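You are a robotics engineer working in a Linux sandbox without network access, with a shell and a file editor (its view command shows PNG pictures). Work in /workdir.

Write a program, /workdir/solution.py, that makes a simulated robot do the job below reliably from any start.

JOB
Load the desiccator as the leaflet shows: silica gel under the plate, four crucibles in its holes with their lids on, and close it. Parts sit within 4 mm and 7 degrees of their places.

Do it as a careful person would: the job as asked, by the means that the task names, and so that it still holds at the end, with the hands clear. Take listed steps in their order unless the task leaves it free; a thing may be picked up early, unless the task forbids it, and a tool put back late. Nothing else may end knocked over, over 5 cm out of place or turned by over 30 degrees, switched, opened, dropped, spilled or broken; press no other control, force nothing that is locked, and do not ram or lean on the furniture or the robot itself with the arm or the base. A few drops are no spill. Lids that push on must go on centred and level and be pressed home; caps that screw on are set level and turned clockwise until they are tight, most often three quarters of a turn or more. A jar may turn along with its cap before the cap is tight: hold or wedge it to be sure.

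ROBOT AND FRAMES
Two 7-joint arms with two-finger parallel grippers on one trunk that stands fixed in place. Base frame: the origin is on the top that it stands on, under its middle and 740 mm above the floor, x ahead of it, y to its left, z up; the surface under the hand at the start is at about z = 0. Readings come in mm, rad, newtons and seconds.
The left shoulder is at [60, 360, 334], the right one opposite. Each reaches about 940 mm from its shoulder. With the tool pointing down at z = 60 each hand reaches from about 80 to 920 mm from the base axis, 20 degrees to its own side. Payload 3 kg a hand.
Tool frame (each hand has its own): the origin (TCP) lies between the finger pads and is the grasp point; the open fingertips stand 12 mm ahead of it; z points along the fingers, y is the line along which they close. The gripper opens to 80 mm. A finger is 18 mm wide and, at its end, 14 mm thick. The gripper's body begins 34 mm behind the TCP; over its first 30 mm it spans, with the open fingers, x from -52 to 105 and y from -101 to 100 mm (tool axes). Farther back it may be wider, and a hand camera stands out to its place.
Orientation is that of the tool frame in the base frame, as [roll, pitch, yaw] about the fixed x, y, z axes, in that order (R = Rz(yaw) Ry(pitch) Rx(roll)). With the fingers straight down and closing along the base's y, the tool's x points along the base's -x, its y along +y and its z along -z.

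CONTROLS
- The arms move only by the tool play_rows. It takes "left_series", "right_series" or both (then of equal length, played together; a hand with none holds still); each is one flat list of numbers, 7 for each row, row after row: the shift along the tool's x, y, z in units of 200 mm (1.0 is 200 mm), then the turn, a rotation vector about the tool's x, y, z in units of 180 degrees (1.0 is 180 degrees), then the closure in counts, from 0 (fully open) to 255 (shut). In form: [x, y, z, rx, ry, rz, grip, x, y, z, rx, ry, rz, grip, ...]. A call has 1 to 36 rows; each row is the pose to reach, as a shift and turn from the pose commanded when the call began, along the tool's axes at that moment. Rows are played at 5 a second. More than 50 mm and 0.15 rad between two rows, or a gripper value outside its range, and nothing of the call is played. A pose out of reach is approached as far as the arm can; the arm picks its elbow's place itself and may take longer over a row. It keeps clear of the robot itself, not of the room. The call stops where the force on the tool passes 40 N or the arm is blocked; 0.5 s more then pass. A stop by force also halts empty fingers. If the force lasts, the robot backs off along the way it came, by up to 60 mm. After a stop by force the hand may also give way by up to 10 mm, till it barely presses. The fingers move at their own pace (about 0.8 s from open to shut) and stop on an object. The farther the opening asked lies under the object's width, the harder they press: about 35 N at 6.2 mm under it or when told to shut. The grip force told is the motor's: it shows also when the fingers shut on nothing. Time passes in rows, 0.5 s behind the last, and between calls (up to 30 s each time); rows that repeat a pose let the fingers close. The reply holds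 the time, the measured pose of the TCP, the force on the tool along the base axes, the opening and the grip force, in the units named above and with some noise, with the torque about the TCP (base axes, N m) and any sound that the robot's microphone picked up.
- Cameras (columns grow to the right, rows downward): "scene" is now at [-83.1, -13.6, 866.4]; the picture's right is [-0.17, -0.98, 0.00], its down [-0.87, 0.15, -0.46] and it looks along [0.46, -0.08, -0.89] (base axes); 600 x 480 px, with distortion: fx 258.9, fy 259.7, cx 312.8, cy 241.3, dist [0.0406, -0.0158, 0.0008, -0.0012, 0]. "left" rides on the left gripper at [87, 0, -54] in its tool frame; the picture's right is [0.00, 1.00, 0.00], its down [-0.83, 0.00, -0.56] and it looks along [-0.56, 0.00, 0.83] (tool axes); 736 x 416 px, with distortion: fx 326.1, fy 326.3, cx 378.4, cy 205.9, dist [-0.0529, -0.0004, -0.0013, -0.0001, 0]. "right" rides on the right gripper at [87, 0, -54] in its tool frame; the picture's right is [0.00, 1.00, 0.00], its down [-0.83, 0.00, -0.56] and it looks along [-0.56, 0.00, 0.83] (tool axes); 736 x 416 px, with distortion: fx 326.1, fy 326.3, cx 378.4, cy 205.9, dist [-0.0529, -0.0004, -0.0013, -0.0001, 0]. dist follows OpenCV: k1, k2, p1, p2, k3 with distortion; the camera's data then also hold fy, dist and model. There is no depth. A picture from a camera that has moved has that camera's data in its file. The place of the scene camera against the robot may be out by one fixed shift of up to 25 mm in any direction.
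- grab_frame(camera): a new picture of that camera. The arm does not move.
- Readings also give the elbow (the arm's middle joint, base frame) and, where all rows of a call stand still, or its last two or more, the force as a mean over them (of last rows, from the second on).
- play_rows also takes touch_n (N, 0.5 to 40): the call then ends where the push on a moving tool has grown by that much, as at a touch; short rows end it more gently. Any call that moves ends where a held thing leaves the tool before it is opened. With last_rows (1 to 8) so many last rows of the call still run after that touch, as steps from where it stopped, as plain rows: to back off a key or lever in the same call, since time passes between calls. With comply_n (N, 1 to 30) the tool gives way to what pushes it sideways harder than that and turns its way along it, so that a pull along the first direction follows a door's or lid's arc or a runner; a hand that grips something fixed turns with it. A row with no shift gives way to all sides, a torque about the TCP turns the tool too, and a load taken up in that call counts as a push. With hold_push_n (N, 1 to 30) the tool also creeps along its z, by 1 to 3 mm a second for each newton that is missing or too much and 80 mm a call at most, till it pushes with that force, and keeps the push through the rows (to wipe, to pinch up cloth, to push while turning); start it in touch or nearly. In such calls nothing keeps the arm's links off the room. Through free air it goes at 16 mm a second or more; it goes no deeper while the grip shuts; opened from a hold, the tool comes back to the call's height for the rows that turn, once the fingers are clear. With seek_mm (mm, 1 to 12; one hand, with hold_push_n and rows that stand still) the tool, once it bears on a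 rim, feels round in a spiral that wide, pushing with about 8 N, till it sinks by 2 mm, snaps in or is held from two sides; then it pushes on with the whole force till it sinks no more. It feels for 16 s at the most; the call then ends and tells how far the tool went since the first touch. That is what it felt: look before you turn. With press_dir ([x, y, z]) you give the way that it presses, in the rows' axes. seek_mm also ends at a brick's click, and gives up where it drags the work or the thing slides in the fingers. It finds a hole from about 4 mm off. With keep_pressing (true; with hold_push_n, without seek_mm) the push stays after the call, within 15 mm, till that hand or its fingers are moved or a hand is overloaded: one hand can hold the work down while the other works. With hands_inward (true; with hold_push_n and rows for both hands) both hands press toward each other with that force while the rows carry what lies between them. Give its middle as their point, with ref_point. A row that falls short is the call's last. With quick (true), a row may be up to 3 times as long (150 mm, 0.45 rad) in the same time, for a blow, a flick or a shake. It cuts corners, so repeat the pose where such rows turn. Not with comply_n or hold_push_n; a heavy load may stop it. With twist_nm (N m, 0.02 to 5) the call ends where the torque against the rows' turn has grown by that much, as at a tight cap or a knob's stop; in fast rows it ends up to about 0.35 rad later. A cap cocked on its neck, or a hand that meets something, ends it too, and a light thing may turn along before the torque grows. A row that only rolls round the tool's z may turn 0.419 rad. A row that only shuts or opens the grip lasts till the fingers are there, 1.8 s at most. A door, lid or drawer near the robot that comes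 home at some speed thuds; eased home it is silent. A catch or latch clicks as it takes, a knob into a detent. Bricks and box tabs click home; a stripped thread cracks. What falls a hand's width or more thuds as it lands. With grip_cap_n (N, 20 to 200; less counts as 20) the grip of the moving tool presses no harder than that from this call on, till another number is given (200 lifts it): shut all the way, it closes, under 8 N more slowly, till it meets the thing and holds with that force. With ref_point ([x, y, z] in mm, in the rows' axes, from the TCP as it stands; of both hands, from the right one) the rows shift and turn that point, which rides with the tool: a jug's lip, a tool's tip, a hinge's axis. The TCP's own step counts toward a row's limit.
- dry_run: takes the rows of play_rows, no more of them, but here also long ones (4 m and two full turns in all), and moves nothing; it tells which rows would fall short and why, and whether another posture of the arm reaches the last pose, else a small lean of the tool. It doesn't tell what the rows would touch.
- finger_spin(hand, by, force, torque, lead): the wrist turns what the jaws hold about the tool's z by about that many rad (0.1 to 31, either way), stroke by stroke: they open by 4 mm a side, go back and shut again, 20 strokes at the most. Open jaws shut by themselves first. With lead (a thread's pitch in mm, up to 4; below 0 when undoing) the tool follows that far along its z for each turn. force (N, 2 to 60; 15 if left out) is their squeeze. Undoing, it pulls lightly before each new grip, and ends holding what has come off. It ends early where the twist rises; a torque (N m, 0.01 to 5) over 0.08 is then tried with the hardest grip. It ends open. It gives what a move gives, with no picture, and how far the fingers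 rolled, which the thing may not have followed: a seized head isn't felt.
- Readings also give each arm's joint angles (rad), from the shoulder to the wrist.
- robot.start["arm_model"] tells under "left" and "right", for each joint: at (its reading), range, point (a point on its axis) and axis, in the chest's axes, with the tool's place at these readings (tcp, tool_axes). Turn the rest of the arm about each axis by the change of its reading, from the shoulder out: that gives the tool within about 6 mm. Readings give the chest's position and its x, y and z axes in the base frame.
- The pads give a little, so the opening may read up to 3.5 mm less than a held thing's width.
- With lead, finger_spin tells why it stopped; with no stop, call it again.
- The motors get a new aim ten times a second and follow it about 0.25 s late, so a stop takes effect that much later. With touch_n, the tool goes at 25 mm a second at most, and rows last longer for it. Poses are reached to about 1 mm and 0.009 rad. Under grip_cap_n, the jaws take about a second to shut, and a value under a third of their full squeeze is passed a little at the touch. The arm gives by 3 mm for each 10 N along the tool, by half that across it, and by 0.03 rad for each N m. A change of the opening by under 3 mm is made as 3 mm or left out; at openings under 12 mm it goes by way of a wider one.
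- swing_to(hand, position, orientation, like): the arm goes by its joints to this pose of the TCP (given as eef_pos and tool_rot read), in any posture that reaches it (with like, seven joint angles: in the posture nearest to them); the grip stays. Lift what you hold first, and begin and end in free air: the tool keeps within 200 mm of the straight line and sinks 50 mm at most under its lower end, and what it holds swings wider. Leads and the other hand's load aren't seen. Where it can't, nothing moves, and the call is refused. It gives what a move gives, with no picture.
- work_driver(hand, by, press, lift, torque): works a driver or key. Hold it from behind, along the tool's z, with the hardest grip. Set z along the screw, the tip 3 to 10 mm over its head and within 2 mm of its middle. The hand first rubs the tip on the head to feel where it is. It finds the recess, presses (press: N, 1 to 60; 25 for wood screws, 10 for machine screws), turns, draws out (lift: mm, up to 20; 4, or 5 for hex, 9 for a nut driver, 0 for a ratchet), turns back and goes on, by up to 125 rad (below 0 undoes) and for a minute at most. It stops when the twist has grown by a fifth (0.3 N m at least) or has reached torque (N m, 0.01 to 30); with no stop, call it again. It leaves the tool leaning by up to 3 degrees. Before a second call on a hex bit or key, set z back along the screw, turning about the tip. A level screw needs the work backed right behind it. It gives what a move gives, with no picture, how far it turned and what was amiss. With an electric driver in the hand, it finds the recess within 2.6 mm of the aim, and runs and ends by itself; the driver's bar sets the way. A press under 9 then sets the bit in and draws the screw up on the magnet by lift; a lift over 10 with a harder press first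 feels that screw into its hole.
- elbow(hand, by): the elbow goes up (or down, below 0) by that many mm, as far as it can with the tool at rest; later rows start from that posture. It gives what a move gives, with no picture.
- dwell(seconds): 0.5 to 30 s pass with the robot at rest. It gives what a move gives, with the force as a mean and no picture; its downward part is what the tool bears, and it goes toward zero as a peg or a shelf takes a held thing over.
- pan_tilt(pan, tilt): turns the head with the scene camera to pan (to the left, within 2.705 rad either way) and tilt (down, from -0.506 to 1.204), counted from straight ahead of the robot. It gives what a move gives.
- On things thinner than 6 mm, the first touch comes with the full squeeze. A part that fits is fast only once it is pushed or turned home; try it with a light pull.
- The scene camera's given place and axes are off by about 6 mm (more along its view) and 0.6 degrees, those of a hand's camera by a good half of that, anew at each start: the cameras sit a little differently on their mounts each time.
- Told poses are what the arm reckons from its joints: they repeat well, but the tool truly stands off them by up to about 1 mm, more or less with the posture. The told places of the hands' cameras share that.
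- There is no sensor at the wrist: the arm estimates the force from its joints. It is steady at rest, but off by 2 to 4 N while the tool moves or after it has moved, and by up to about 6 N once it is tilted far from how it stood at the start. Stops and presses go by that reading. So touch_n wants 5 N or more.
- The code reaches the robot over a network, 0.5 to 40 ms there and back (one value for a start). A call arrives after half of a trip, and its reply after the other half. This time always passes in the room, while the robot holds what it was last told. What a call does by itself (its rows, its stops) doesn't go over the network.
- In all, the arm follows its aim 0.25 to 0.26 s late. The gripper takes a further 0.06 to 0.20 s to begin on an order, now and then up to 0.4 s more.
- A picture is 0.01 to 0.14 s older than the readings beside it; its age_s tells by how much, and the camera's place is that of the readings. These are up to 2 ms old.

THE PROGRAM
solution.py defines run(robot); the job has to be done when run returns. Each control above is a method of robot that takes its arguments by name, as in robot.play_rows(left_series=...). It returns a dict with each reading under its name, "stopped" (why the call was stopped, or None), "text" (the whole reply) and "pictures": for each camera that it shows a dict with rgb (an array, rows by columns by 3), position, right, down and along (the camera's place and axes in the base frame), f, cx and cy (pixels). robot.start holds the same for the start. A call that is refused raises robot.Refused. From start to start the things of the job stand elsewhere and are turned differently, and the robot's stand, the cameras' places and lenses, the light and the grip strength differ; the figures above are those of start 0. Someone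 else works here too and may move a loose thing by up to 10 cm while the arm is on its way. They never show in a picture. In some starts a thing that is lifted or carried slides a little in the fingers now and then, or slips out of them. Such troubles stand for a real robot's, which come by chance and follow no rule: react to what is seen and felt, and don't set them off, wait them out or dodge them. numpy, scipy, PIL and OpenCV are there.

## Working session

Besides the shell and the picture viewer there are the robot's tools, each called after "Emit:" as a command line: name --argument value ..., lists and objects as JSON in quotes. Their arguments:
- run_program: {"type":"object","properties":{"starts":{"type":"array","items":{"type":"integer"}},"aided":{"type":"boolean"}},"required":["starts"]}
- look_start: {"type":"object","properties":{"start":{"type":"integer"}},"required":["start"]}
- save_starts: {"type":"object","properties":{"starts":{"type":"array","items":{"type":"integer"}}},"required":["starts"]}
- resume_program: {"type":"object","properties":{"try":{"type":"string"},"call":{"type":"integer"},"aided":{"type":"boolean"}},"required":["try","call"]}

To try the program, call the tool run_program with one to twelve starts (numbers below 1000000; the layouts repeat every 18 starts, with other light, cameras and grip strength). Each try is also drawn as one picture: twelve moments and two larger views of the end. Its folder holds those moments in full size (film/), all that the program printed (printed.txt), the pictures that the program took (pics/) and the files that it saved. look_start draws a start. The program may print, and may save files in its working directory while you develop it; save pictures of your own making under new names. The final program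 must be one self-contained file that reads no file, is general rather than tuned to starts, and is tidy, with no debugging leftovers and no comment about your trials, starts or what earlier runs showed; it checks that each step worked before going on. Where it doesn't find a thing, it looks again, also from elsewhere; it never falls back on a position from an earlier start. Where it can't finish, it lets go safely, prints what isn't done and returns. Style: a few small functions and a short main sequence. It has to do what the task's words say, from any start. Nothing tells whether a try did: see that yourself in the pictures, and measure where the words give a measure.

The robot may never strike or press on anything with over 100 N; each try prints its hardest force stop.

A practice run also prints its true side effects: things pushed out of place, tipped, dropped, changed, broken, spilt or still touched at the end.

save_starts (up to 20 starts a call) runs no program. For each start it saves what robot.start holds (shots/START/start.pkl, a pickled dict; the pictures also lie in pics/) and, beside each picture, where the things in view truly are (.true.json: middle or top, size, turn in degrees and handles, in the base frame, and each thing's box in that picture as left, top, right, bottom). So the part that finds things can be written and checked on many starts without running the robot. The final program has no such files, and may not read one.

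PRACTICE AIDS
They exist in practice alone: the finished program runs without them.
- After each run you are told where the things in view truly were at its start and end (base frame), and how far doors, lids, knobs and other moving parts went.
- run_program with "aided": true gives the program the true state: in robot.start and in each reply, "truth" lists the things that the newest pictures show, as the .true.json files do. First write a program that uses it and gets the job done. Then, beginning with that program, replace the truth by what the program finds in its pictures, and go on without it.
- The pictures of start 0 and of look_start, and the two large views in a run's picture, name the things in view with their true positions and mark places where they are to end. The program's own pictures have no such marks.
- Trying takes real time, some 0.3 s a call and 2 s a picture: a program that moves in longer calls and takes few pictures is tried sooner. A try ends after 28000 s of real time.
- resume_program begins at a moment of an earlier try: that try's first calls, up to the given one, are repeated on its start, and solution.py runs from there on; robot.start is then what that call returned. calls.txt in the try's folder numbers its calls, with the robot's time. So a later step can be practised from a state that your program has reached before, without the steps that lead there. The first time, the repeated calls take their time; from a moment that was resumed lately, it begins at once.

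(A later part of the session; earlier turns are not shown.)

```bash
cd /workdir && cat src/00_head.py src/10_parts.py src/20_kin.py src/25_vision.py
```

```text
"""Loads a desiccator: gel tin, plate, four crucibles, their lids, and the glass cover.

Lengths are in mm and angles in rad, in the base frame unless said otherwise.
"""
from contextlib import suppress
from dataclasses import dataclass, replace
from itertools import product

import cv2
import numpy as np
from scipy.ndimage import map_coordinates, maximum_filter
from scipy.optimize import least_squares
from scipy.sparse.csgraph import dijkstra
from scipy.spatial.distance import cdist
from scipy.spatial.transform import Rotation

UP = np.array([0., 0., 1.])
HANDS = ("left", "right")


class Setback(Exception):
    """A part is not where it was thought to be, or no arm can make a move."""


class Jolt(Exception):
    """The desiccator has moved since the plate went in, so the tin under it may have slid."""


def turn(axis, angle):
    """Rotation matrices about a base axis ("y" or "z") for any array of angles."""
    c, s, o = np.cos(angle), np.sin(angle), np.zeros_like(angle)
    rows = [c, -s, o, s, c, o, o, o, o + 1] if axis == "z" else [c, o, s, o, o + 1, o, -s, o, c]
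    return np.stack(rows, -1).reshape(np.shape(angle) + (3, 3))


def apart(a, b):
    """The level distance between two points."""
    return np.hypot(a[0] - b[0], a[1] - b[1])


# ---------------------------------------------------------------- the parts

def ring(radius, z, side=1, centre=(0, 0), count=48):
    """Points and directions along a circular edge that is brighter inside (side 1) or outside (side -1)."""
    angle = np.linspace(0, 2 * np.pi, count, endpoint=False)
    out = np.c_[np.cos(angle), np.sin(angle), 0 * angle]
    return np.c_[radius * out + [*centre, z], side * np.cross(UP, out)]


def line(start, end, count):
    """Points and directions along a straight edge that is brighter on its left."""
    return np.c_[np.linspace(start, end, count), np.tile(np.subtract(end, start) / count, (count, 1))]


@dataclass(eq=False)
class Part:
    kind: str
    radius: float
    height: float
    edges: list  # what shows of it, the first being the one to search for; without any, its outline does
    discs: list = ()  # what it hides, as flat rings: outer radius, height, inner radius
    sure: float = .6  # the share of its edges that has to show
    width: float = 0.  # between the fingers
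    play: float = 15.  # how much wider they open in the desiccator
    hold_z: float = 0.  # where the middle of the pads goes, above its foot
    floor_z: float = 2.  # the lowest that a fingertip may go
    seat_z: float = 0.  # height of its foot in the desiccator
    slack: float = 3.  # how far its rim may be off there
    spare: float = 0.  # how far short of there it is let go, so that it does not drag the desiccator along
    yaws: tuple = (0.,)  # the ways of being turned that look different
    fallen: float = 0.  # by how much it has tipped over toward its x axis
    hull: np.ndarray = None  # points round a fallen part


def fallen(kind, degrees, width, profile, edges=()):
    """A part that lies tipped over. Its profile gives radii and heights, counted from where the fingers take it."""
    tip = turn("y", np.radians(degrees))
    hull = np.vstack([ring(*circle)[:, :3] for circle in profile]) @ tip.T
    lift = -hull[:, 2].min() * UP
    return Part(kind, np.hypot(*hull[:, :2].T).max(), np.ptp(hull[:, 2]),
                [np.c_[edge[:, :3] @ tip.T + lift, edge[:, 3:] @ tip.T] for edge in edges],
                sure=.55, width=width, hold_z=lift[2], fallen=np.radians(degrees), hull=hull + lift,
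                yaws=np.radians(range(0, 360, 45 if degrees < 180 else 360)))


HOLES = 47. * np.array([(1, 0, 0), (0, 1, 0), (-1, 0, 0), (0, -1, 0)])
CARD_HALF, CARD_DEPTH, CARD_TOP = 210., 193., np.array([137., 265.])  # its top edge: how far back, how high
LEAFLET = Part("leaflet", 0, 0, [line((0, CARD_HALF, 0), (0, -CARD_HALF, 0), 40),
                                 line((0, -CARD_HALF, 0), (68, -CARD_HALF, 132), 20),
                                 line((68, CARD_HALF, 132), (0, CARD_HALF, 0), 20)])
BOWL = Part("bowl", 93, 92, [np.r_[ring(93.7, 92, count=96), ring(76.3, 92, -1)]], [(95, 91.9, 75)], width=17.4)
COVER = Part("cover", 93, 75, [ring(93.7, 6, count=96), ring(17, 71)], [(18, 70.9, 0), (18, 60, 0)],
             width=33.7, hold_z=67, floor_z=57, seat_z=92, slack=2.5, spare=3)
PLATE = Part("plate", 74, 47, [ring(74, 6.5, count=96)] + [ring(14.6, 6.5, -1, hole[:2], 24) for hole in HOLES],
             [(75, 6.4, 0), (10, 32, 0), (10, 39, 0), (10, 47, 0)],
             width=17.6, hold_z=39, floor_z=20, seat_z=42, yaws=np.radians(range(0, 90, 10)))
TIN = Part("tin", 29, 24, [ring(29.2, 24), ring(27.3, 24, -1)], [(30, z, 0) for z in (0, 12, 23.9)],
           sure=.22, width=57, play=12, hold_z=23, floor_z=5, seat_z=6, slack=2.5)
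CRUCIBLE = Part("crucible", 19.5, 37, [np.r_[ring(19.75, 37), ring(17.95, 37, -1)]],
                [(12, 1, 0), (17.5, 17, 0), (20.2, 36.9, 0)],
                sure=.4, width=38.6, play=5.5, hold_z=31.5, floor_z=10, seat_z=32, slack=1.4)  # a lean of 4 degrees
LID = Part("lid", 22, 24, [ring(22, 7.3)], [(23, 7.2, 0), (6, 16, 0), (6, 24, 0)],
           sure=.7, width=10.9, hold_z=20.5, floor_z=11.5, seat_z=62.7)
FALLEN = [[fallen("tin", 90, 57, [(29, -12), (29, 12)], [ring(29, -12)[16:33], ring(29, 12, -1)[16:33]]),
           fallen("tin", 180, 57, [(29, -12), (29, 12)], [ring(29, -12, -1)])],  # it only shines where it faces up
          [fallen("crucible", degrees, 37, [(10.5, -22), (19.75, 15)]) for degrees in (76, 180)],
          [fallen("lid", 138, 43, [(14, -7.3), (22, -3), (22, 0), (4.6, 16.7)])]]
STEPS = [TIN, PLATE] + 4 * [CRUCIBLE] + 4 * [LID] + [COVER]


@dataclass(eq=False)
class Thing:
    part: Part
    pose: np.ndarray  # the middle of its underside, its tilt as a turn about x and y, and its yaw

    @property
    def kind(self):
        return self.part.kind

    @property
    def foot(self):
        return self.pose[:3]

    @property
    def axes(self):
        return cv2.Rodrigues(self.pose[3:] * [1, 1, 0])[0] @ turn("z", self.pose[5])

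    @property
    def tilt(self):
        return np.hypot(*self.pose[3:5])

    def moved(self, position, axes):
        """This thing, posed in a frame with that origin and those axes, as posed outside that frame."""
        axes, foot = axes @ self.axes, position + axes @ self.foot
        heading = np.arctan2(axes[1, 2], axes[0, 2])
        tilt = np.arccos(axes[2, 2].clip(-1, 1)) * np.array([-np.sin(heading), np.cos(heading), 0])
        spin = cv2.Rodrigues(tilt)[0].T @ axes
        return Thing(self.part, np.r_[foot, tilt[:2], np.arctan2(spin[1, 0], spin[0, 0])])


def standing(part, foot, yaw=0.):
    return Thing(part, np.r_[foot, 0, 0, yaw].astype(float))


# ---------------------------------------------------------------- arm geometry

MIRROR = {"left": np.array([1., -1., 1.]), "right": np.ones(3)}  # the left arm mirrors the right one
SHOULDER = np.array([60., -360., 334.])
UPPER_ARM, FOREARM, WRIST = np.array([[82.5, 0, 316], [-82.5, 0, 384], [-88, 0, 207]])
JOINT_RANGE = np.array([[-2.862, -1.727, -2.862, .105, -2.862, -.575, -3.647],
                        [2.862, 1.727, 2.862, 3.036, 2.862, 2.4, 2.076]])
LINK_BALLS = [np.array(balls, float) for balls in (  # x, y, z, radius in the frame of each joint
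    [(0, -15, -110, 58), (0, -45, -55, 58), (0, -72, 0, 58), (0, -20, 0, 58)],
    [(0, 25, 0, 58), (0, 72, 0, 58), (0, 45, 55, 58), (0, 15, 110, 58), (0, 0, 165, 58)],
    [(0, 0, 220, 58), (40, 25, 270, 58), (82, 54, 316, 58)],
    [(0, -54, 0, 58), (-40, -25, 48, 58), (-82, 0, 95, 58)],
    [(0, 0, -235, 58), (0, 20, -185, 55), (0, 65, -130, 38), (0, 85, -70, 38), (0, 78, 0, 54)],
    [(0, 0, 0, 54), (-44, 0, -25, 50), (-88, 0, -36, 48), (-88, 0, 20, 48)],
    [(0, 0, -130, 46), (0, -62, -124, 28), (-36, 0, -76, 22), (92, 0, -62, 19), (55, 0, -80, 14)]
    + [(-43, y, -58, 13) for y in (-12, 12)]
    + [(0, y, -56, 23) for y in range(-81, 82, 27)] + [(0, y, -80, 32) for y in range(-72, 73, 48)])]
INNER, MIDDLE = 10, 17  # the balls before INNER are the shoulder's; those from MIDDLE on the wrist's and the hand's
FEET = np.array([(0, 0, 52, 80), (40, 0, 26, 110), (0, 0, 32, 110)]  # x, y, radius, top
                + [(x, s * 360, r, top) for s in (1, -1) for x, r, top in ((60, 62, 200), (0, 75, 110))])
KEEP_OUT = np.array([(60, s * 360, r, top) for s in (1, -1) for r, top in ((101, 140), (85, 160))])  # the robot's own
MAST = np.array([(-.23 * h, 0, 110 + h, 28) for h in range(0, 720, 40)])


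def pointing(yaw, lean=0.):
    """Tool axes with the fingers down, the camera looking toward yaw and the fingers leaning that way."""
    return turn("z", float(yaw)) @ turn("y", np.pi - lean)


def frames(hand, q):
    """Origin and axes of each joint's frame for the postures q; the last one is the tool."""
    mirror, origin, axes, out = MIRROR[hand], np.broadcast_to(SHOULDER, q.shape[:-1] + (3,)), np.eye(3), []
    for joint, link in enumerate([0 * UP, 0 * UP, UPPER_ARM, FOREARM, 0 * UP, WRIST, 0 * UP]):
        axes = axes @ turn("zy"[joint % 2], q[..., joint])
        out.append((origin * mirror, mirror[:, None] * axes * mirror))
        origin = origin + axes @ link
    return out


def postures(hand, position, axes, count=90):
    """The postures that give a tool pose, solved in closed form for a fan of last-joint angles."""
    mirror, q7 = MIRROR[hand], np.tile(np.linspace(*JOINT_RANGE[:, 6], count), 4)
    wrist_sign, shoulder_sign = np.repeat([[1, -1, 1, -1], [1, 1, -1, -1]], count, axis=1)
    sixth = (mirror[:, None] * axes * mirror) @ turn("z", -q7)
    reach = position * mirror - SHOULDER - sixth @ WRIST
    a, b = np.linalg.norm([UPPER_ARM, FOREARM], axis=1)
    with np.errstate(invalid="ignore"):
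        q4 = np.arccos(UPPER_ARM @ FOREARM / (a * b)) + np.arccos(((reach ** 2).sum(1) - a * a - b * b) / (2 * a * b))
        v, u = turn("y", -q4) @ UPPER_ARM + FOREARM, np.einsum("nji,nj->ni", sixth, reach)
        q6 = np.arctan2(-u[:, 0], u[:, 2]) + wrist_sign * np.arccos(v[:, 2] / np.hypot(u[:, 0], u[:, 2]))
    w = np.einsum("nij,nj->ni", turn("y", q6), u) * np.sign(v[:, :1])
    q5 = -np.arctan2(w[:, 1], w[:, 0])
    third = sixth @ turn("y", -q6) @ turn("z", -q5) @ turn("y", -q4)
    side = third * shoulder_sign[:, None, None]
    q = np.c_[np.arctan2(side[:, 1, 2], side[:, 0, 2]), shoulder_sign * np.arccos(third[:, 2, 2].clip(-1, 1)),
              np.arctan2(side[:, 2, 1], -side[:, 2, 0]), q4, q5, (q6 + 2) % (2 * np.pi) - 2, q7]
    return q[(joint_room(q) > .04) & (q[:, 5] > .12)]  # a wrist bent backward cannot be swung back under load


def joint_room(q):
    return np.minimum(q - JOINT_RANGE[0], JOINT_RANGE[1] - q).min(-1)


def arm_balls(hand, q, extra=()):
    """Centres and radii of the balls that fill the arm, and of extra ones that ride on the tool."""
    links = [balls * [*MIRROR[hand], 1] for balls in LINK_BALLS]
    links[-1] = np.vstack([links[-1], *extra])
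    centres = [origin[..., None, :] + balls[:, :3] @ np.swapaxes(axes, -1, -2)
               for (origin, axes), balls in zip(frames(hand, q), links)]
    return np.concatenate(centres, -2), np.concatenate(links)[:, 3]


def finger_balls(opening):
    return np.array([(0, s * (opening / 2 + out), z, r) for s in (1, -1) for out, z, r in ((7, 2, 10), (14, -22, 13))])


def post_gaps(points, posts):
    """Distance of each point from the nearest of some upright cylinders."""
    aside = cdist(points[:, :2], posts[:, :2]) - posts[:, 2]
    above = points[:, 2:] - posts[:, 3]
    return np.where((aside > 0) & (above > 0), np.hypot(aside, above), np.maximum(aside, above)).min(1)


def self_gaps(centres, radii, other_arm):
    """For each posture, the least distance of the arm from itself, the robot's fixed parts and the other arm."""
    points, shape = centres.reshape(-1, 3), centres.shape[:2]
    fixed = np.vstack([MAST, other_arm])
    gaps = (cdist(points, fixed[:, :3]) - fixed[:, 3]).min(1).reshape(shape) - radii
    feet = np.minimum(post_gaps(points, FEET).reshape(shape) - radii,
                      6 + 3 * (post_gaps(points, KEEP_OUT).reshape(shape) - radii))
    own = np.linalg.norm(centres[:, MIDDLE:, None] - centres[:, None, :INNER], axis=-1)
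    own -= radii[MIDDLE:, None] + radii[:INNER]
    return np.minimum.reduce([gaps.min(1), feet[:, INNER:].min(1), own.min((1, 2))])


# ---------------------------------------------------------------- seeing

TOP_SCALE, TOP_HALF = 240., 380  # a picture redrawn as seen straight down: its focal length and half its width, in px
FAINT, STRONG = .03, .1  # the contrast of an edge between white parts, and of one against the bench

# How far each number of a pose may be off.
LEVEL = (20, 20, 0, 0, 0, .3)  # a part that stands on something level
SHIFTED = (1, 1, 0, 0, 0, .05)  # one in its seat
LOOSE = (3, 3, 3, .1, .1, .05)  # one that may sit askew
PINCHED = (.8, .6, 3, .05, .05, .05)  # one between the fingers
MOUNT = (3, 3, 4, .006, .006, .006)  # a camera on its hand
SWAY = (.6, .6, .6, .001, .001, .001)  # a hand as the arm reckons it


def card_gaps(points, leaflet):
    """Distance of each point from the leaflet and from the shelf and wall behind it."""
    back, along, up = np.moveaxis((points - leaflet.foot) @ leaflet.axes, -1, 0)
    face = (up * CARD_TOP[0] - back * CARD_TOP[1]) / np.hypot(*CARD_TOP)
    tent = np.maximum.reduce([face, abs(along) - CARD_HALF, back - CARD_DEPTH, up - CARD_TOP[1]])
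    return np.minimum.reduce([tent, np.maximum(CARD_DEPTH + 30 - back, up - 220), CARD_DEPTH + 130 - back])


def is_new(thing, others):
    return all(apart(thing.foot, other.foot) > max(thing.part.radius, other.part.radius)
               or abs(thing.foot[2] - other.foot[2]) > 4 for other in others)


def sample(image, pixels):
    return map_coordinates(image, [pixels[..., 1], pixels[..., 0]], order=1, mode="nearest")


def slopes(image):
    return [cv2.Scharr(image, cv2.CV_32F, *order, scale=1 / 32) for order in ((1, 0), (0, 1))]


class View:
    """A picture of a hand camera. mount is the shift and turn by which the camera sits off its told place."""

    def __init__(self, picture, mount, balls):
        self.picture, self.mount, self.balls = picture, mount, balls
        self.told = Rotation.from_matrix(np.array([picture[k] for k in ("right", "down", "along")]).T).as_matrix()
        self.light = cv2.GaussianBlur((np.float32(picture["rgb"][..., 1:].max(2)) / 255) ** 2.2, (0, 0), .8)
        self.slopes, self.sway = slopes(self.light), np.zeros(6)

    @property
    def position(self):
        return self.picture["position"] + self.told @ (self.mount + self.sway)[:3]

    def project(self, points):
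        """The pixels of points in the base frame; those behind or far beside the camera fall outside the picture."""
        p, axes = self.picture, self.told @ cv2.Rodrigues((self.mount + self.sway)[3:])[0]
        x, y, z = np.moveaxis((points - self.position) @ axes, -1, 0)
        z = np.maximum(z, np.hypot(x, y) / 2)
        x, y, (k1, k2, p1, p2, k3) = x / z, y / z, p["dist"]
        r = x * x + y * y
        gain = 1 + r * (k1 + r * (k2 + r * k3)) + 2 * (p1 * y + p2 * x)
        return np.stack([p["f"] * (x * gain + p2 * r) + p["cx"], p["fy"] * (y * gain + p1 * r) + p["cy"]], -1)

    def shows(self, points, things):
        """Which points lie in the picture, with neither the robot nor one of the things before them."""
        eye, pixels = self.position, self.project(points)
        rays, balls = points - eye, self.balls[:, :3] - eye
        shown = ((pixels > 3) & (pixels < np.array(self.light.shape[::-1]) - 4)).all(1)
        shown &= -rays[:, 2] > .45 * np.hypot(*rays[:, :2].T)
        share = (balls @ rays.T / (rays ** 2).sum(1)).clip(0, 1)
        shown &= (np.linalg.norm(share[..., None] * rays - balls[:, None], axis=-1) > self.balls[:, 3:]).all(0)
        for thing in things:
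            if thing.part is LEAFLET:
                shown &= card_gaps(eye + np.linspace(.2, 1, 30)[:, None, None] * rays, thing).min(0) > -2
            for outer, z, inner in thing.part.discs:
                centre = thing.foot + z * thing.axes[:, 2] - eye
                share = centre @ thing.axes[:, 2] / (rays @ thing.axes[:, 2])
                off = np.linalg.norm(share[:, None] * rays - centre, axis=1)
                shown &= (off > outer) | (off < inner) | (share < 0) | (share > 1)
        return shown

    def edges(self, thing):
        """The part's edges, or else its outline as seen from here."""
        if thing.part.edges:
            return np.vstack(thing.part.edges)
        pixels = np.float32(self.project(thing.foot + thing.part.hull @ thing.axes.T))
        loop = cv2.convexHull(pixels, clockwise=True, returnPoints=False).ravel()
        corners = thing.part.hull[np.r_[loop, loop[0]]]
        run = np.r_[0, np.linalg.norm(np.diff(corners, axis=0), axis=1).cumsum()]
        points = np.column_stack([np.interp(np.linspace(0, run[-1], 49), run, column) for column in corners.T])
        return np.c_[(points[1:] + points[:-1]) / 2, np.diff(points, axis=0)]

    def snap(self, thing, reach, things):
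        """Searches across the thing's edges. Gives the edge points that show, and for each
        the pixel at which it was found, the direction across it, its slope and how much of the reach it took."""
        edges, axes = self.edges(thing), thing.axes
        points = thing.foot + edges[:, :3] @ axes.T
        shown = self.shows(points, {*things, thing})
        edges, points = edges[shown], points[shown]
        pixels = self.project(points)
        along = self.project(points + .1 * edges[:, 3:] @ axes.T) - pixels
        along /= np.linalg.norm(along, axis=1, keepdims=True)
        across = along[:, ::-1] * [1, -1]
        span = max(2., reach * self.picture["f"] / np.linalg.norm(thing.foot - self.position))
        steps = np.arange(-np.ceil(span) - 1, np.ceil(span) + 1.5, .5)
        slope = np.stack([sample(s, pixels + steps[:, None, None] * across) for s in self.slopes], -1)
        rise = (slope * across).sum(-1)
        level = sample(self.light, pixels + steps[:, None, None] * across)
        clean = (rise - abs((slope * along).sum(-1))) / (level + .004) ** .75
        before, here, after = rise[:-4], rise[2:-2], rise[4:]
        peak = (here >= rise[1:-3]) & (here >= rise[3:-1]) & (here > np.maximum(before, after))
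        strength = np.where(peak, clean[2:-2], 0).clip(0)
        offset = steps[2:-2, None] + np.where(peak, (after - before) / (4 * here - 2 * before - 2 * after + 1e-9), 0)
        best = (np.tanh(strength / (3 * FAINT)) * np.exp(-(offset / span) ** 2)).argmax(0), np.arange(len(edges))
        return edges[:, :3], pixels + offset[best][:, None] * across, across, strength[best], offset[best] / span

    def top(self):
        """The picture as a camera looking straight down would take it: x to the right, y downward."""
        x, y = np.meshgrid(*2 * [np.arange(-TOP_HALF, TOP_HALF) / TOP_SCALE])
        pixels = np.float32(self.project(self.position + np.dstack([x, y, -np.ones_like(x)])))
        image = 4 * (self.light + .004) ** .25
        return cv2.remap(image, pixels, None, cv2.INTER_LINEAR, borderMode=cv2.BORDER_REPLICATE)

    def from_top(self, pixels, z):
        """The feet of things whose points at that height lie at these pixels of the top picture."""
        xy = self.position[:2] + (pixels - TOP_HALF) * (self.position[2] - z) / TOP_SCALE
        return np.c_[xy, np.zeros(len(xy))]

    def guesses(self, part, things, z=0.):
        """Such parts as this picture may show standing at that height, the likeliest first."""
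        edges = ring(19, (part.hold_z + part.height) / 2) if part.fallen else part.edges[0] + [0, 0, z, 0, 0, 0]
        cells = np.rint(edges[:, :2] * TOP_SCALE / (self.position[2] - edges[0, 2])).astype(int)
        half, votes = abs(cells).max(), 0
        slope = slopes(cv2.GaussianBlur(self.top(), (0, 0), half / 2 if part.fallen else .7))  # fallen, it is a blob
        for rise, weights in zip(slope, (-edges[:, 4], edges[:, 3])):
            kernel = np.zeros((2 * half + 1, 2 * half + 1), np.float32)
            np.add.at(kernel, (cells[:, 1] + half, cells[:, 0] + half), weights / len(edges))
            votes = votes + cv2.filter2D(rise / np.sqrt(slope[0] ** 2 + slope[1] ** 2 + 4 * FAINT ** 2), -1, kernel)
        rows, columns = np.nonzero((votes == maximum_filter(votes, half)) & (votes > .2))
        feet = self.from_top(np.c_[columns, rows], edges[0, 2])[np.argsort(-votes[rows, columns])]
        room = np.min([post_gaps(feet, FEET)] + [card_gaps(feet, t) for t in things if t.part is LEAFLET], 0)
        feet = feet[self.shows(feet + edges[0, 2] * UP, things) & (room > .6 * part.radius)] + z * UP
        feet = [foot for foot in feet if is_new(standing(part, foot), things)]
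        return [standing(part, foot, yaw) for foot in feet[:12] for yaw in part.yaws]

    def leaflet_guesses(self):
        """Leaflets that would have a bottom corner at an end of one of the long straight edges in this picture."""
        guesses = []
        for ends in cv2.createLineSegmentDetector().detect(np.uint8(self.top() * 60))[0].reshape(-1, 2, 2):
            a, b = self.from_top(ends, 0)
            length = np.linalg.norm(b - a)
            if length > 80 and self.shows(np.array([a, b]) * .9 + np.array([b, a]) * .1, []).all():
                way = (b - a) / length
                guesses += [standing(LEAFLET, foot, np.arctan2(way[0], -way[1]) + flip)
                            for foot in (a + CARD_HALF * way, b - CARD_HALF * way) for flip in (0, np.pi)]
        return guesses

    def shows_gel(self, thing, things):
        """Whether the middle of the thing's open end shows, and is blue."""
        part = thing.part
        axis = thing.axes @ turn("y", part.fallen)[:, 2]
        point = thing.foot + (part.hold_z * UP + TIN.height / 2 * axis if part.fallen else part.height * axis)
        red, green, blue = cv2.getRectSubPix(np.uint8(self.picture["rgb"]), (5, 5), self.project(point)).mean((0, 1))
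        faces_camera = (self.position - point) @ axis > 0
        return blue > 1.3 * max(red, green) and faces_camera and self.shows(point[None], things)[0]


def fit(views, thing, spread, scene, reaches=(5, 2.5, 1.2), cameras=(), heading=0.):
    """Moves a thing so that its edges lie on those in the views. Its spread is counted at the height of its rim,
    along and across the heading. cameras adds further poses with their spreads."""
    unknowns = [(thing.pose, spread), *cameras]
    values, spreads = (np.concatenate(column) for column in zip(*unknowns))
    freedom = np.diag(spreads)[:, spreads > 0].astype(float)
    freedom[:6] = np.kron(np.eye(2), turn("z", heading)) @ freedom[:6]
    freedom[:3] += np.cross(views[0].edges(thing)[0, 2] * UP, freedom[3:6], axis=0)
    steps = np.zeros(freedom.shape[1])

    def misses(steps, marks):
        changed = (values + freedom @ steps).reshape(-1, 6)
        for (pose, _), value in zip(unknowns, changed):
            pose[:] = value
        axes = thing.axes
        return np.concatenate([steps] + [
            np.arcsinh(2 * ((view.project(thing.foot + local @ axes.T) - found) * across).sum(1))
            * np.tanh(strength / (2 * FAINT)) / 2 for view, local, found, across, strength, _ in marks if len(local)])

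    for reach in reaches:
        marks = [(view, *view.snap(thing, reach, scene)) for view in views]
        steps = least_squares(misses, steps, args=(marks,), x_scale="jac", max_nfev=8).x
        misses(steps, [])


def match(views, thing, scene, reach=1.):
    """The share of the thing's visible edges that lie where they should, and how many outlines of it are visible."""
    strength, offset = np.concatenate([view.snap(thing, reach, scene)[3:] for view in views], axis=1)
    hits = np.tanh(strength / (STRONG if thing.foot[2] < 20 else FAINT)) * np.exp(-(offset / .8) ** 4)
    return hits.sum() / max(len(hits), 12), len(hits) / len(views[0].edges(thing))


def confirm(guess, own_view, views, scene):
    """Fits a guess to the view that it came from, then to all. Gives how well they bear it out, or 0."""
    part = guess.part
    for seen_in, reaches in (([own_view], (9, 5, 2) if part.fallen else (5, 2)), (views, (5, 2))):
        if match(seen_in, guess, scene, reaches[0] + 1)[0] < part.sure - .15:
            return 0
        fit(seen_in, guess, LEVEL, scene, reaches)
    share, outlines = match(views, guess, scene, 1 if len(views) == 1 else 3)
    blue = np.mean([view.shows_gel(guess, scene) for view in views])
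    enough = share > part.sure and outlines > (.75 if part.fallen else .4) * min(len(views), 2)
    return share + blue if enough and (part.fallen or (blue > 0) == (part is TIN)) else 0


def find(views, parts, scene, z=0.):
    """All such parts that stand at that height and are not yet in the scene, the surest first."""
    scores, found = {}, []
    for part, view in product(parts, views):
        done = [thing for thing, score in scores.items() if score > .9 and thing.part is part]
        scores.update({guess: confirm(guess, view, views, scene)
                       for guess in view.guesses(part, scene, z) if is_new(guess, done)})
    for thing in sorted(scores, key=scores.get, reverse=True):
        if scores[thing] and is_new(thing, scene + found):
            found.append(thing)
    return found


def find_large(views, part, scene):
    """The leaflet or the desiccator, or None. These are large enough to be found before the cameras are calibrated."""
    def evidence(views, thing):
        share, outlines = match(views, thing, scene, 12 if len(views) == 1 else 25)
        return (share - .6) * outlines

    fitted = []
    for view in views:
        guesses = view.leaflet_guesses() if part is LEAFLET else view.guesses(part, scene)
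        for guess in sorted(guesses, key=lambda guess: -evidence([view], guess))[:8]:
            fit([view], guess, LEVEL, scene, (12, 5, 2))
            fitted.append(guess)
    best = max(fitted, key=lambda guess: evidence(views, guess), default=None)
    return best if best and evidence(views, best) > .17 else None
```

```bash
cd /workdir && cat src/30_arms.py src/40_bench.py
```

```text
# ---------------------------------------------------------------- moving among the things

CRUISE = 120.  # height above the bench at which a hand and its load travel
REST = np.array([.8, -.3, -.8, 1.9, .2, 1.3, 0])
YAWS = np.radians(np.arange(-180, 180, 15))


@dataclass(eq=False)
class Way:
    """Tool axes and the straight run of points that the tool is to follow with them."""
    axes: np.ndarray
    points: np.ndarray
    cost: float = 0.
    note: object = None


class Arms:
    """Both arms, with a map of what they must keep clear of."""

    def __init__(self, robot):
        self.robot, self.read = robot, dict(robot.start)
        self.things, self.leaflet = [], None
        self.grip = dict.fromkeys(HANDS, 0)
        self.active = None  # the hand that is at work; the other one rests
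        self.held = None  # what it holds, posed in the tool's frame
        self.random = np.random.default_rng(0)

    def call(self, control, **arguments):
        reply = getattr(self.robot, control)(**arguments)
        self.read.update(reply)
        if self.held and ("left the tool" in str(reply["stopped"]) or self.opening < self.held.part.width - 6):
            self.held = None
            raise Setback("a part slipped out of the fingers")
        return reply

    @property
    def opening(self):
        return self.read[self.active + "_grip_width"]

    def pose(self):
        axes = Rotation.from_euler("xyz", self.read[self.active + "_tool_rot"]).as_matrix()
        return np.array(self.read[self.active + "_eef_pos"]), axes

    def joints(self, hand):
        return np.array(self.read[hand + "_joint angles"])

    def rows(self, points, axes, step):
        """The rows that lead from the present pose through the points, in steps of at most that length."""
        here, now = self.pose()
        swing = Rotation.from_matrix(now.T @ axes).as_rotvec()
        path = [here]
        for point in np.reshape(points, (-1, 3)):
            count = int(max(np.linalg.norm(point - path[-1]) / step, np.linalg.norm(swing) / .1)) + 1
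            path += list(np.linspace(path[-1], point, count + 1)[1:])
        shares = np.linspace(0, 1, len(path))[1:, None]
        rows = np.c_[(path[1:] - here) @ now / 200, shares * swing / np.pi, 0 * shares + self.grip[self.active]]
        return {self.active + "_series": rows.ravel().tolist()}

    def move(self, points, axes, step=25., **options):
        """A straight move. True if it was not stopped."""
        return not self.call("play_rows", **self.rows(points, axes, step), **options)["stopped"]

    def set_grip(self, opening, **options):
        self.grip[self.active] = grip = int(round(255 * (1 - np.clip(opening, 0, 80) / 80)))
        self.call("play_rows", **{self.active + "_series": 2 * [0, 0, 0, 0, 0, 0, grip]}, **options)

    def extra_balls(self, hand, opening):
        """Balls that fill the fingers and what they hold, in the tool's frame."""
        if not self.held or hand != self.active:
            return finger_balls(opening)
        rim = ring(max(self.held.part.radius - 22, 0), 10, count=8)[:, :3]
        return np.vstack([finger_balls(opening), np.c_[self.held.foot + rim @ self.held.axes.T, np.full(8, 22)]])

    def room_gaps(self, points, skip=()):
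        """Distance of each point from the things on the bench, the leaflet, and the shelf and wall behind it."""
        posts = [(*t.foot[:2], t.part.radius, t.foot[2] + t.part.height) for t in self.things if t not in skip]
        gaps = np.minimum(points[:, 0] + 350, 850 - abs(points[:, 1]))
        if posts:
            gaps = np.minimum(gaps, post_gaps(points, np.array(posts)))
        return np.minimum(gaps, card_gaps(points, self.leaflet) - 5) if self.leaflet else gaps

    def gaps(self, hand, q, opening, skip=(), floor=None):
        """The clearance of each posture. Without a floor, the fingers and their load may come down to the bench."""
        other = HANDS[hand == "left"]
        other_arm = arm_balls(other, REST if other == self.active else self.joints(other), [finger_balls(80)])
        extra = self.extra_balls(hand, opening)
        centres, radii = arm_balls(hand, q, [extra])
        room = self.room_gaps(centres[:, INNER:].reshape(-1, 3), skip).reshape(len(q), -1) - radii[INNER:]
        low = centres[..., 2] - radii
        low = low[:, :-len(extra)] + 10 if floor is None else low - floor
        return np.minimum.reduce([self_gaps(centres, radii, np.column_stack(other_arm)), room.min(1), low.min(1)])

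    def best_posture(self, hand, way, opening, skip):
        """The cost and the first posture of the arm's best run along a way, or None."""
        chain = postures(hand, way.points[0], way.axes)[:, None]
        for point in way.points[1:]:
            q = postures(hand, point, way.axes)
            if not len(q) or not len(chain):
                return None
            jumps = cdist(chain[:, -1], q)
            chain = np.concatenate([chain, q[jumps.argmin(1), None]], 1)[jumps.min(1) < .55]
        chain = chain[frames(hand, chain)[3][0][..., 2].min(1) > 380]
        if not len(chain):
            return None
        gap = self.gaps(hand, chain.reshape(-1, 7), opening, skip).reshape(len(chain), -1).min(1)
        first = chain[:, 0]
        cost = (np.maximum(35 - gap, 0) ** 2 / 100 + 50 * np.maximum(.35 - joint_room(chain).min(1), 0) ** 2
                + abs(first) @ [0, 0, .3, 0, .4, 0, 0] + .15 * np.linalg.norm(first - self.joints(hand), axis=1))
        cost[gap < 6] = np.inf
        return (cost.min() + .6 * (hand != self.active), first[cost.argmin()]) if cost.min() < np.inf else None

    def ranked(self, hands, ways, opening, skip):
        """Yields cost, hand, way and posture, the cheapest first. hands maps each hand to a cost of using it."""
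        waiting = sorted(((way.cost + extra, hand, way) for way in ways for hand, extra in hands.items()),
                         key=lambda entry: -entry[0])
        ready = []
        while waiting or ready:
            if ready and (not waiting or ready[-1][0] <= waiting[-1][0] + 1.5):
                yield ready.pop()
                continue
            cost, hand, way = waiting.pop()
            best = self.best_posture(hand, way, opening, skip)
            if best:
                ready = sorted(ready + [(cost + best[0], hand, way, best[1])], key=lambda entry: -entry[0])

    def cost(self, hands, ways, opening, skip):
        return next(self.ranked(hands, ways, opening, skip), [np.inf])[0]

    def route(self, goal, tilt):
        """Postures that lead to the goal by straight joint moves, clear of everything and with the load upright."""
        hand, start, opening = self.active, self.joints(self.active), self.opening
        ends = np.array([start, goal])
        centres, radii = arm_balls(hand, ends, [self.extra_balls(hand, opening)])
        margin = min(25., self.gaps(hand, ends, opening, floor=-np.inf).min() - 4)
        floor = min(CRUISE, (centres[..., 2] - radii).min()) - 15 - margin
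        ups = frames(hand, ends)[-1][1][:, 2]
        tilt += np.arccos(min(ups[0] @ ups[1], 1))

        def clear(q):
            level = not self.held or frames(hand, q)[-1][1][:, 2] @ ups[0] > np.cos(tilt)
            return level & (self.gaps(hand, q, opening, floor=floor) > margin)

        def passable(a, b):
            return clear(np.linspace(a, b, int(abs(a - b).max() / .04) + 3)[1:-1]).all()

        if passable(start, goal):
            return [goal]
        nodes = []
        for _ in range(100):
            near, axes = frames(hand, ends[self.random.integers(2)])[-1]
            point = near * [.8, .8, 0] + [80, 0, 0] + self.random.uniform([-150, -150, 150], [150, 150, 420])
            q = postures(hand, point, turn("z", self.random.uniform(-np.pi, np.pi)) @ axes, 40)
            nodes += list(self.random.permutation(q)[:3])
        nodes = np.vstack([ends, np.array(nodes)[clear(np.array(nodes))]])
        lengths, checked = cdist(nodes, nodes) + .4, set()
        for _ in range(250):
            previous = dijkstra(lengths, indices=1, return_predecessors=True)[1]
            if previous[0] < 0:
                break
            path = [0]
            while path[-1] != 1:
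                path.append(previous[path[-1]])
            for a, b in zip(path, path[1:]):
                if (a, b) not in checked and not passable(nodes[a], nodes[b]):
                    lengths[a, b] = lengths[b, a] = np.inf
                    break
                checked.add((a, b))
            else:
                return list(nodes[path[1:]])
        return None

    def hop(self, goal):
        """A straight joint move, made in halves where it is long or the robot refuses it. False if it fails."""
        start, (position, axes) = self.joints(self.active), frames(self.active, goal)[-1]
        length = abs(goal - start).max()
        if length < 1.3:
            with suppress(self.robot.Refused):
                return not self.call("swing_to", hand=self.active, position=position.tolist(), like=goal.tolist(),
                                     orientation=Rotation.from_matrix(axes).as_euler("xyz").tolist())["stopped"]
        return length > .25 and self.hop((start + goal) / 2) and self.hop(goal)

    def swing(self, goal):
        """Takes the arm to a posture. False if there is no way."""
        path = next(filter(None, (self.route(goal, tilt) for tilt in (.2, .6, 1.2))), None)
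        return bool(path) and all(map(self.hop, path))

    def park(self):
        if self.active and not self.swing(REST):
            raise Setback(f"the {self.active} arm finds no way to its rest")
        self.active = None

    def reach(self, hands, ways, opening, skip=()):
        """Brings a hand to the first point of the best way that it can follow. Gives that way."""
        for _, (_, hand, way, q) in zip(range(12), self.ranked(hands, ways, opening, skip)):
            if hand != self.active:
                self.park()
                self.active = hand
            if self.swing(q) and "fall short" not in self.robot.dry_run(**self.rows(way.points, way.axes, 45))["text"]:
                return way
        raise Setback("no arm gets there")


# ---------------------------------------------------------------- knowing where the things are

ABOVE = 235.  # the height from which a hand looks into the desiccator
LOOKOUTS = [[(400, 300, 0), (420, 420, -90), (520, 300, 180)],  # x, y, heading of the left hand; the right mirrors it
            [(380, 150, 90), (350, 400, 135), (380, 60, 180), (560, 150, 0)],
            [(560, 400, 60), (300, 480, 180), (500, 80, -90)]]


class Bench(Arms):
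    """Keeps the map up to date from the pictures of the hands' cameras."""

    def __init__(self, robot):
        super().__init__(robot)
        self.mounts = {hand: np.zeros(6) for hand in HANDS}
        self.bowl = None
        self.home = self.stand = None  # where the desiccator stood at first, and when the tin was last checked
        self.placed = {}  # the thing of each step that is done

    def scene(self, but=None):
        """All that may hide something."""
        things = self.things + [self.leaflet, self.held and self.held.moved(*self.pose())]
        return [thing for thing in things if thing and thing is not but]

    def within(self, thing):
        return thing.foot[2] > 3 and apart(thing.foot, self.bowl.foot) < 80

    def desiccator(self):
        return [self.bowl, *filter(self.within, self.things)]

    def loose(self, kind):
        return [thing for thing in self.things if thing.kind == kind and thing not in self.placed.values()]

    def view(self):
        balls = [MAST, [(x, y, z, r) for x, y, r, top in FEET for z in np.arange(top - r / 2, 0, -50)]]
        for hand in HANDS:
            fingers = finger_balls(self.read[hand + "_grip_width"]) + [0, 0, 0, 2]
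            arm = np.column_stack(arm_balls(hand, self.joints(hand), [fingers]))
            balls.append(np.r_[arm[:MIDDLE], arm[-len(fingers):]] if hand == self.active else arm)
        picture = self.robot.grab_frame(camera=self.active)["pictures"][self.active]
        return View(picture, self.mounts[self.active], np.vstack(balls))

    def look_from(self, lookouts):
        views = []
        for hand in sorted(HANDS, key=lambda hand: hand != self.active):
            side = -MIRROR[hand][1]
            for x, y, heading in lookouts:
                ways = [Way(pointing(np.radians(side * heading + off)), np.array([[x, side * y, 400.]]), abs(off) / 5)
                        for off in (0, 15, -15, 30, -30)]
                with suppress(Setback):
                    self.reach({hand: 0}, ways, self.read[hand + "_grip_width"])
                    views.append(self.view())
        return views

    def hover(self, hands):
        """Brings an empty hand over the middle of the desiccator."""
        self.reach(hands, [Way(pointing(yaw), self.bowl.foot[None] + ABOVE * UP) for yaw in YAWS], 80)

    def calibrate(self, views):
        """Finds how the cameras sit on the hands, from the desiccator's flange as seen while each wrist rolls."""
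        views = list(views)
        for hand in sorted(HANDS, key=lambda hand: hand != self.active):
            self.hover({hand: 0})
            posture = self.joints(hand)
            for roll in (-2.8, -.8, 1.2):
                self.swing(np.r_[posture[:6], roll])
                views.append(self.view())
                self.locate(views[-1], self.bowl)
        views = [view for view in views if match([view], self.bowl, self.scene(), 20)[0] > .5]
        cameras = [(mount, MOUNT) for mount in self.mounts.values()] + [(view.sway, SWAY) for view in views]
        fit(views, self.bowl, LEVEL, self.scene(), (12, 5, 2, 1), cameras)

    def survey(self):
        """Maps the bench afresh, and looks from further places as long as something is missing."""
        views, bowl_seen = [], False
        for lookouts in LOOKOUTS:
            views += self.look_from(lookouts)
            self.leaflet = self.leaflet or find_large(views, LEAFLET, [])
            if self.bowl:
                bowl_seen = bowl_seen or any(self.locate(view, self.bowl) for view in views)
            elif bowl := find_large(views, BOWL, self.scene()):
                self.bowl, self.things, self.home, bowl_seen = bowl, [bowl], bowl.foot.copy(), True
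                self.calibrate(views)
            if bowl_seen and self.leaflet:
                fit(views, self.leaflet, LEVEL, [], (12, 5, 2))
                self.things = self.desiccator()
                for parts in [[COVER], [PLATE], [TIN], [CRUCIBLE], [LID]] + FALLEN:
                    if (count := self.missing(parts[0].kind)) > 0:
                        self.things += find(views, parts, self.scene())[:count]
                if len(self.things) > len(STEPS):
                    return
        if not (bowl_seen and self.leaflet):
            raise Setback("the desiccator or its leaflet is nowhere to be seen")

    def missing(self, kind):
        return sum(part.kind == kind for part in STEPS) - sum(thing.kind == kind for thing in self.things)

    def locate(self, view, thing, spread=LEVEL):
        """Moves a thing to where the view shows it, at its place on the map or nearby. False if it does not show."""
        scene, guess = self.scene(but=thing), Thing(thing.part, thing.pose.copy())
        fit([view], guess, spread, scene, (9, 4, 1.2) if thing.part is PLATE else (5, 2.5, 1.2))
        share, outlines = match([view], guess, scene)
        if share < .45 or outlines < .12:
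            found = find([view], [thing.part], scene, thing.foot[2])
            guess = next((t for t in found if apart(t.foot, thing.foot) < (150 if thing.foot[2] < 3 else 30)), None)
            if not guess:
                return False
            if thing.part is PLATE:  # its holes keep their numbers
                guess.pose[5] -= np.round((guess.pose[5] - thing.pose[5]) / (np.pi / 2)) * np.pi / 2
            fit([view], guess, spread, scene)
        for content in self.desiccator()[1:] if thing is self.bowl else []:
            content.foot[:] += guess.foot - thing.foot
        thing.pose[:] = guess.pose
        return True

    def feel_held(self, view):
        """Measures how the held thing lies in the fingers."""
        position, axes = self.pose()
        thing = self.held.moved(position, axes)
        fit([view], thing, PINCHED, [], heading=np.arctan2(-axes[0, 1], axes[1, 1]))
        if match([view], thing, [])[0] > .4:
            self.held = thing.moved(-position @ axes, axes.T)
```

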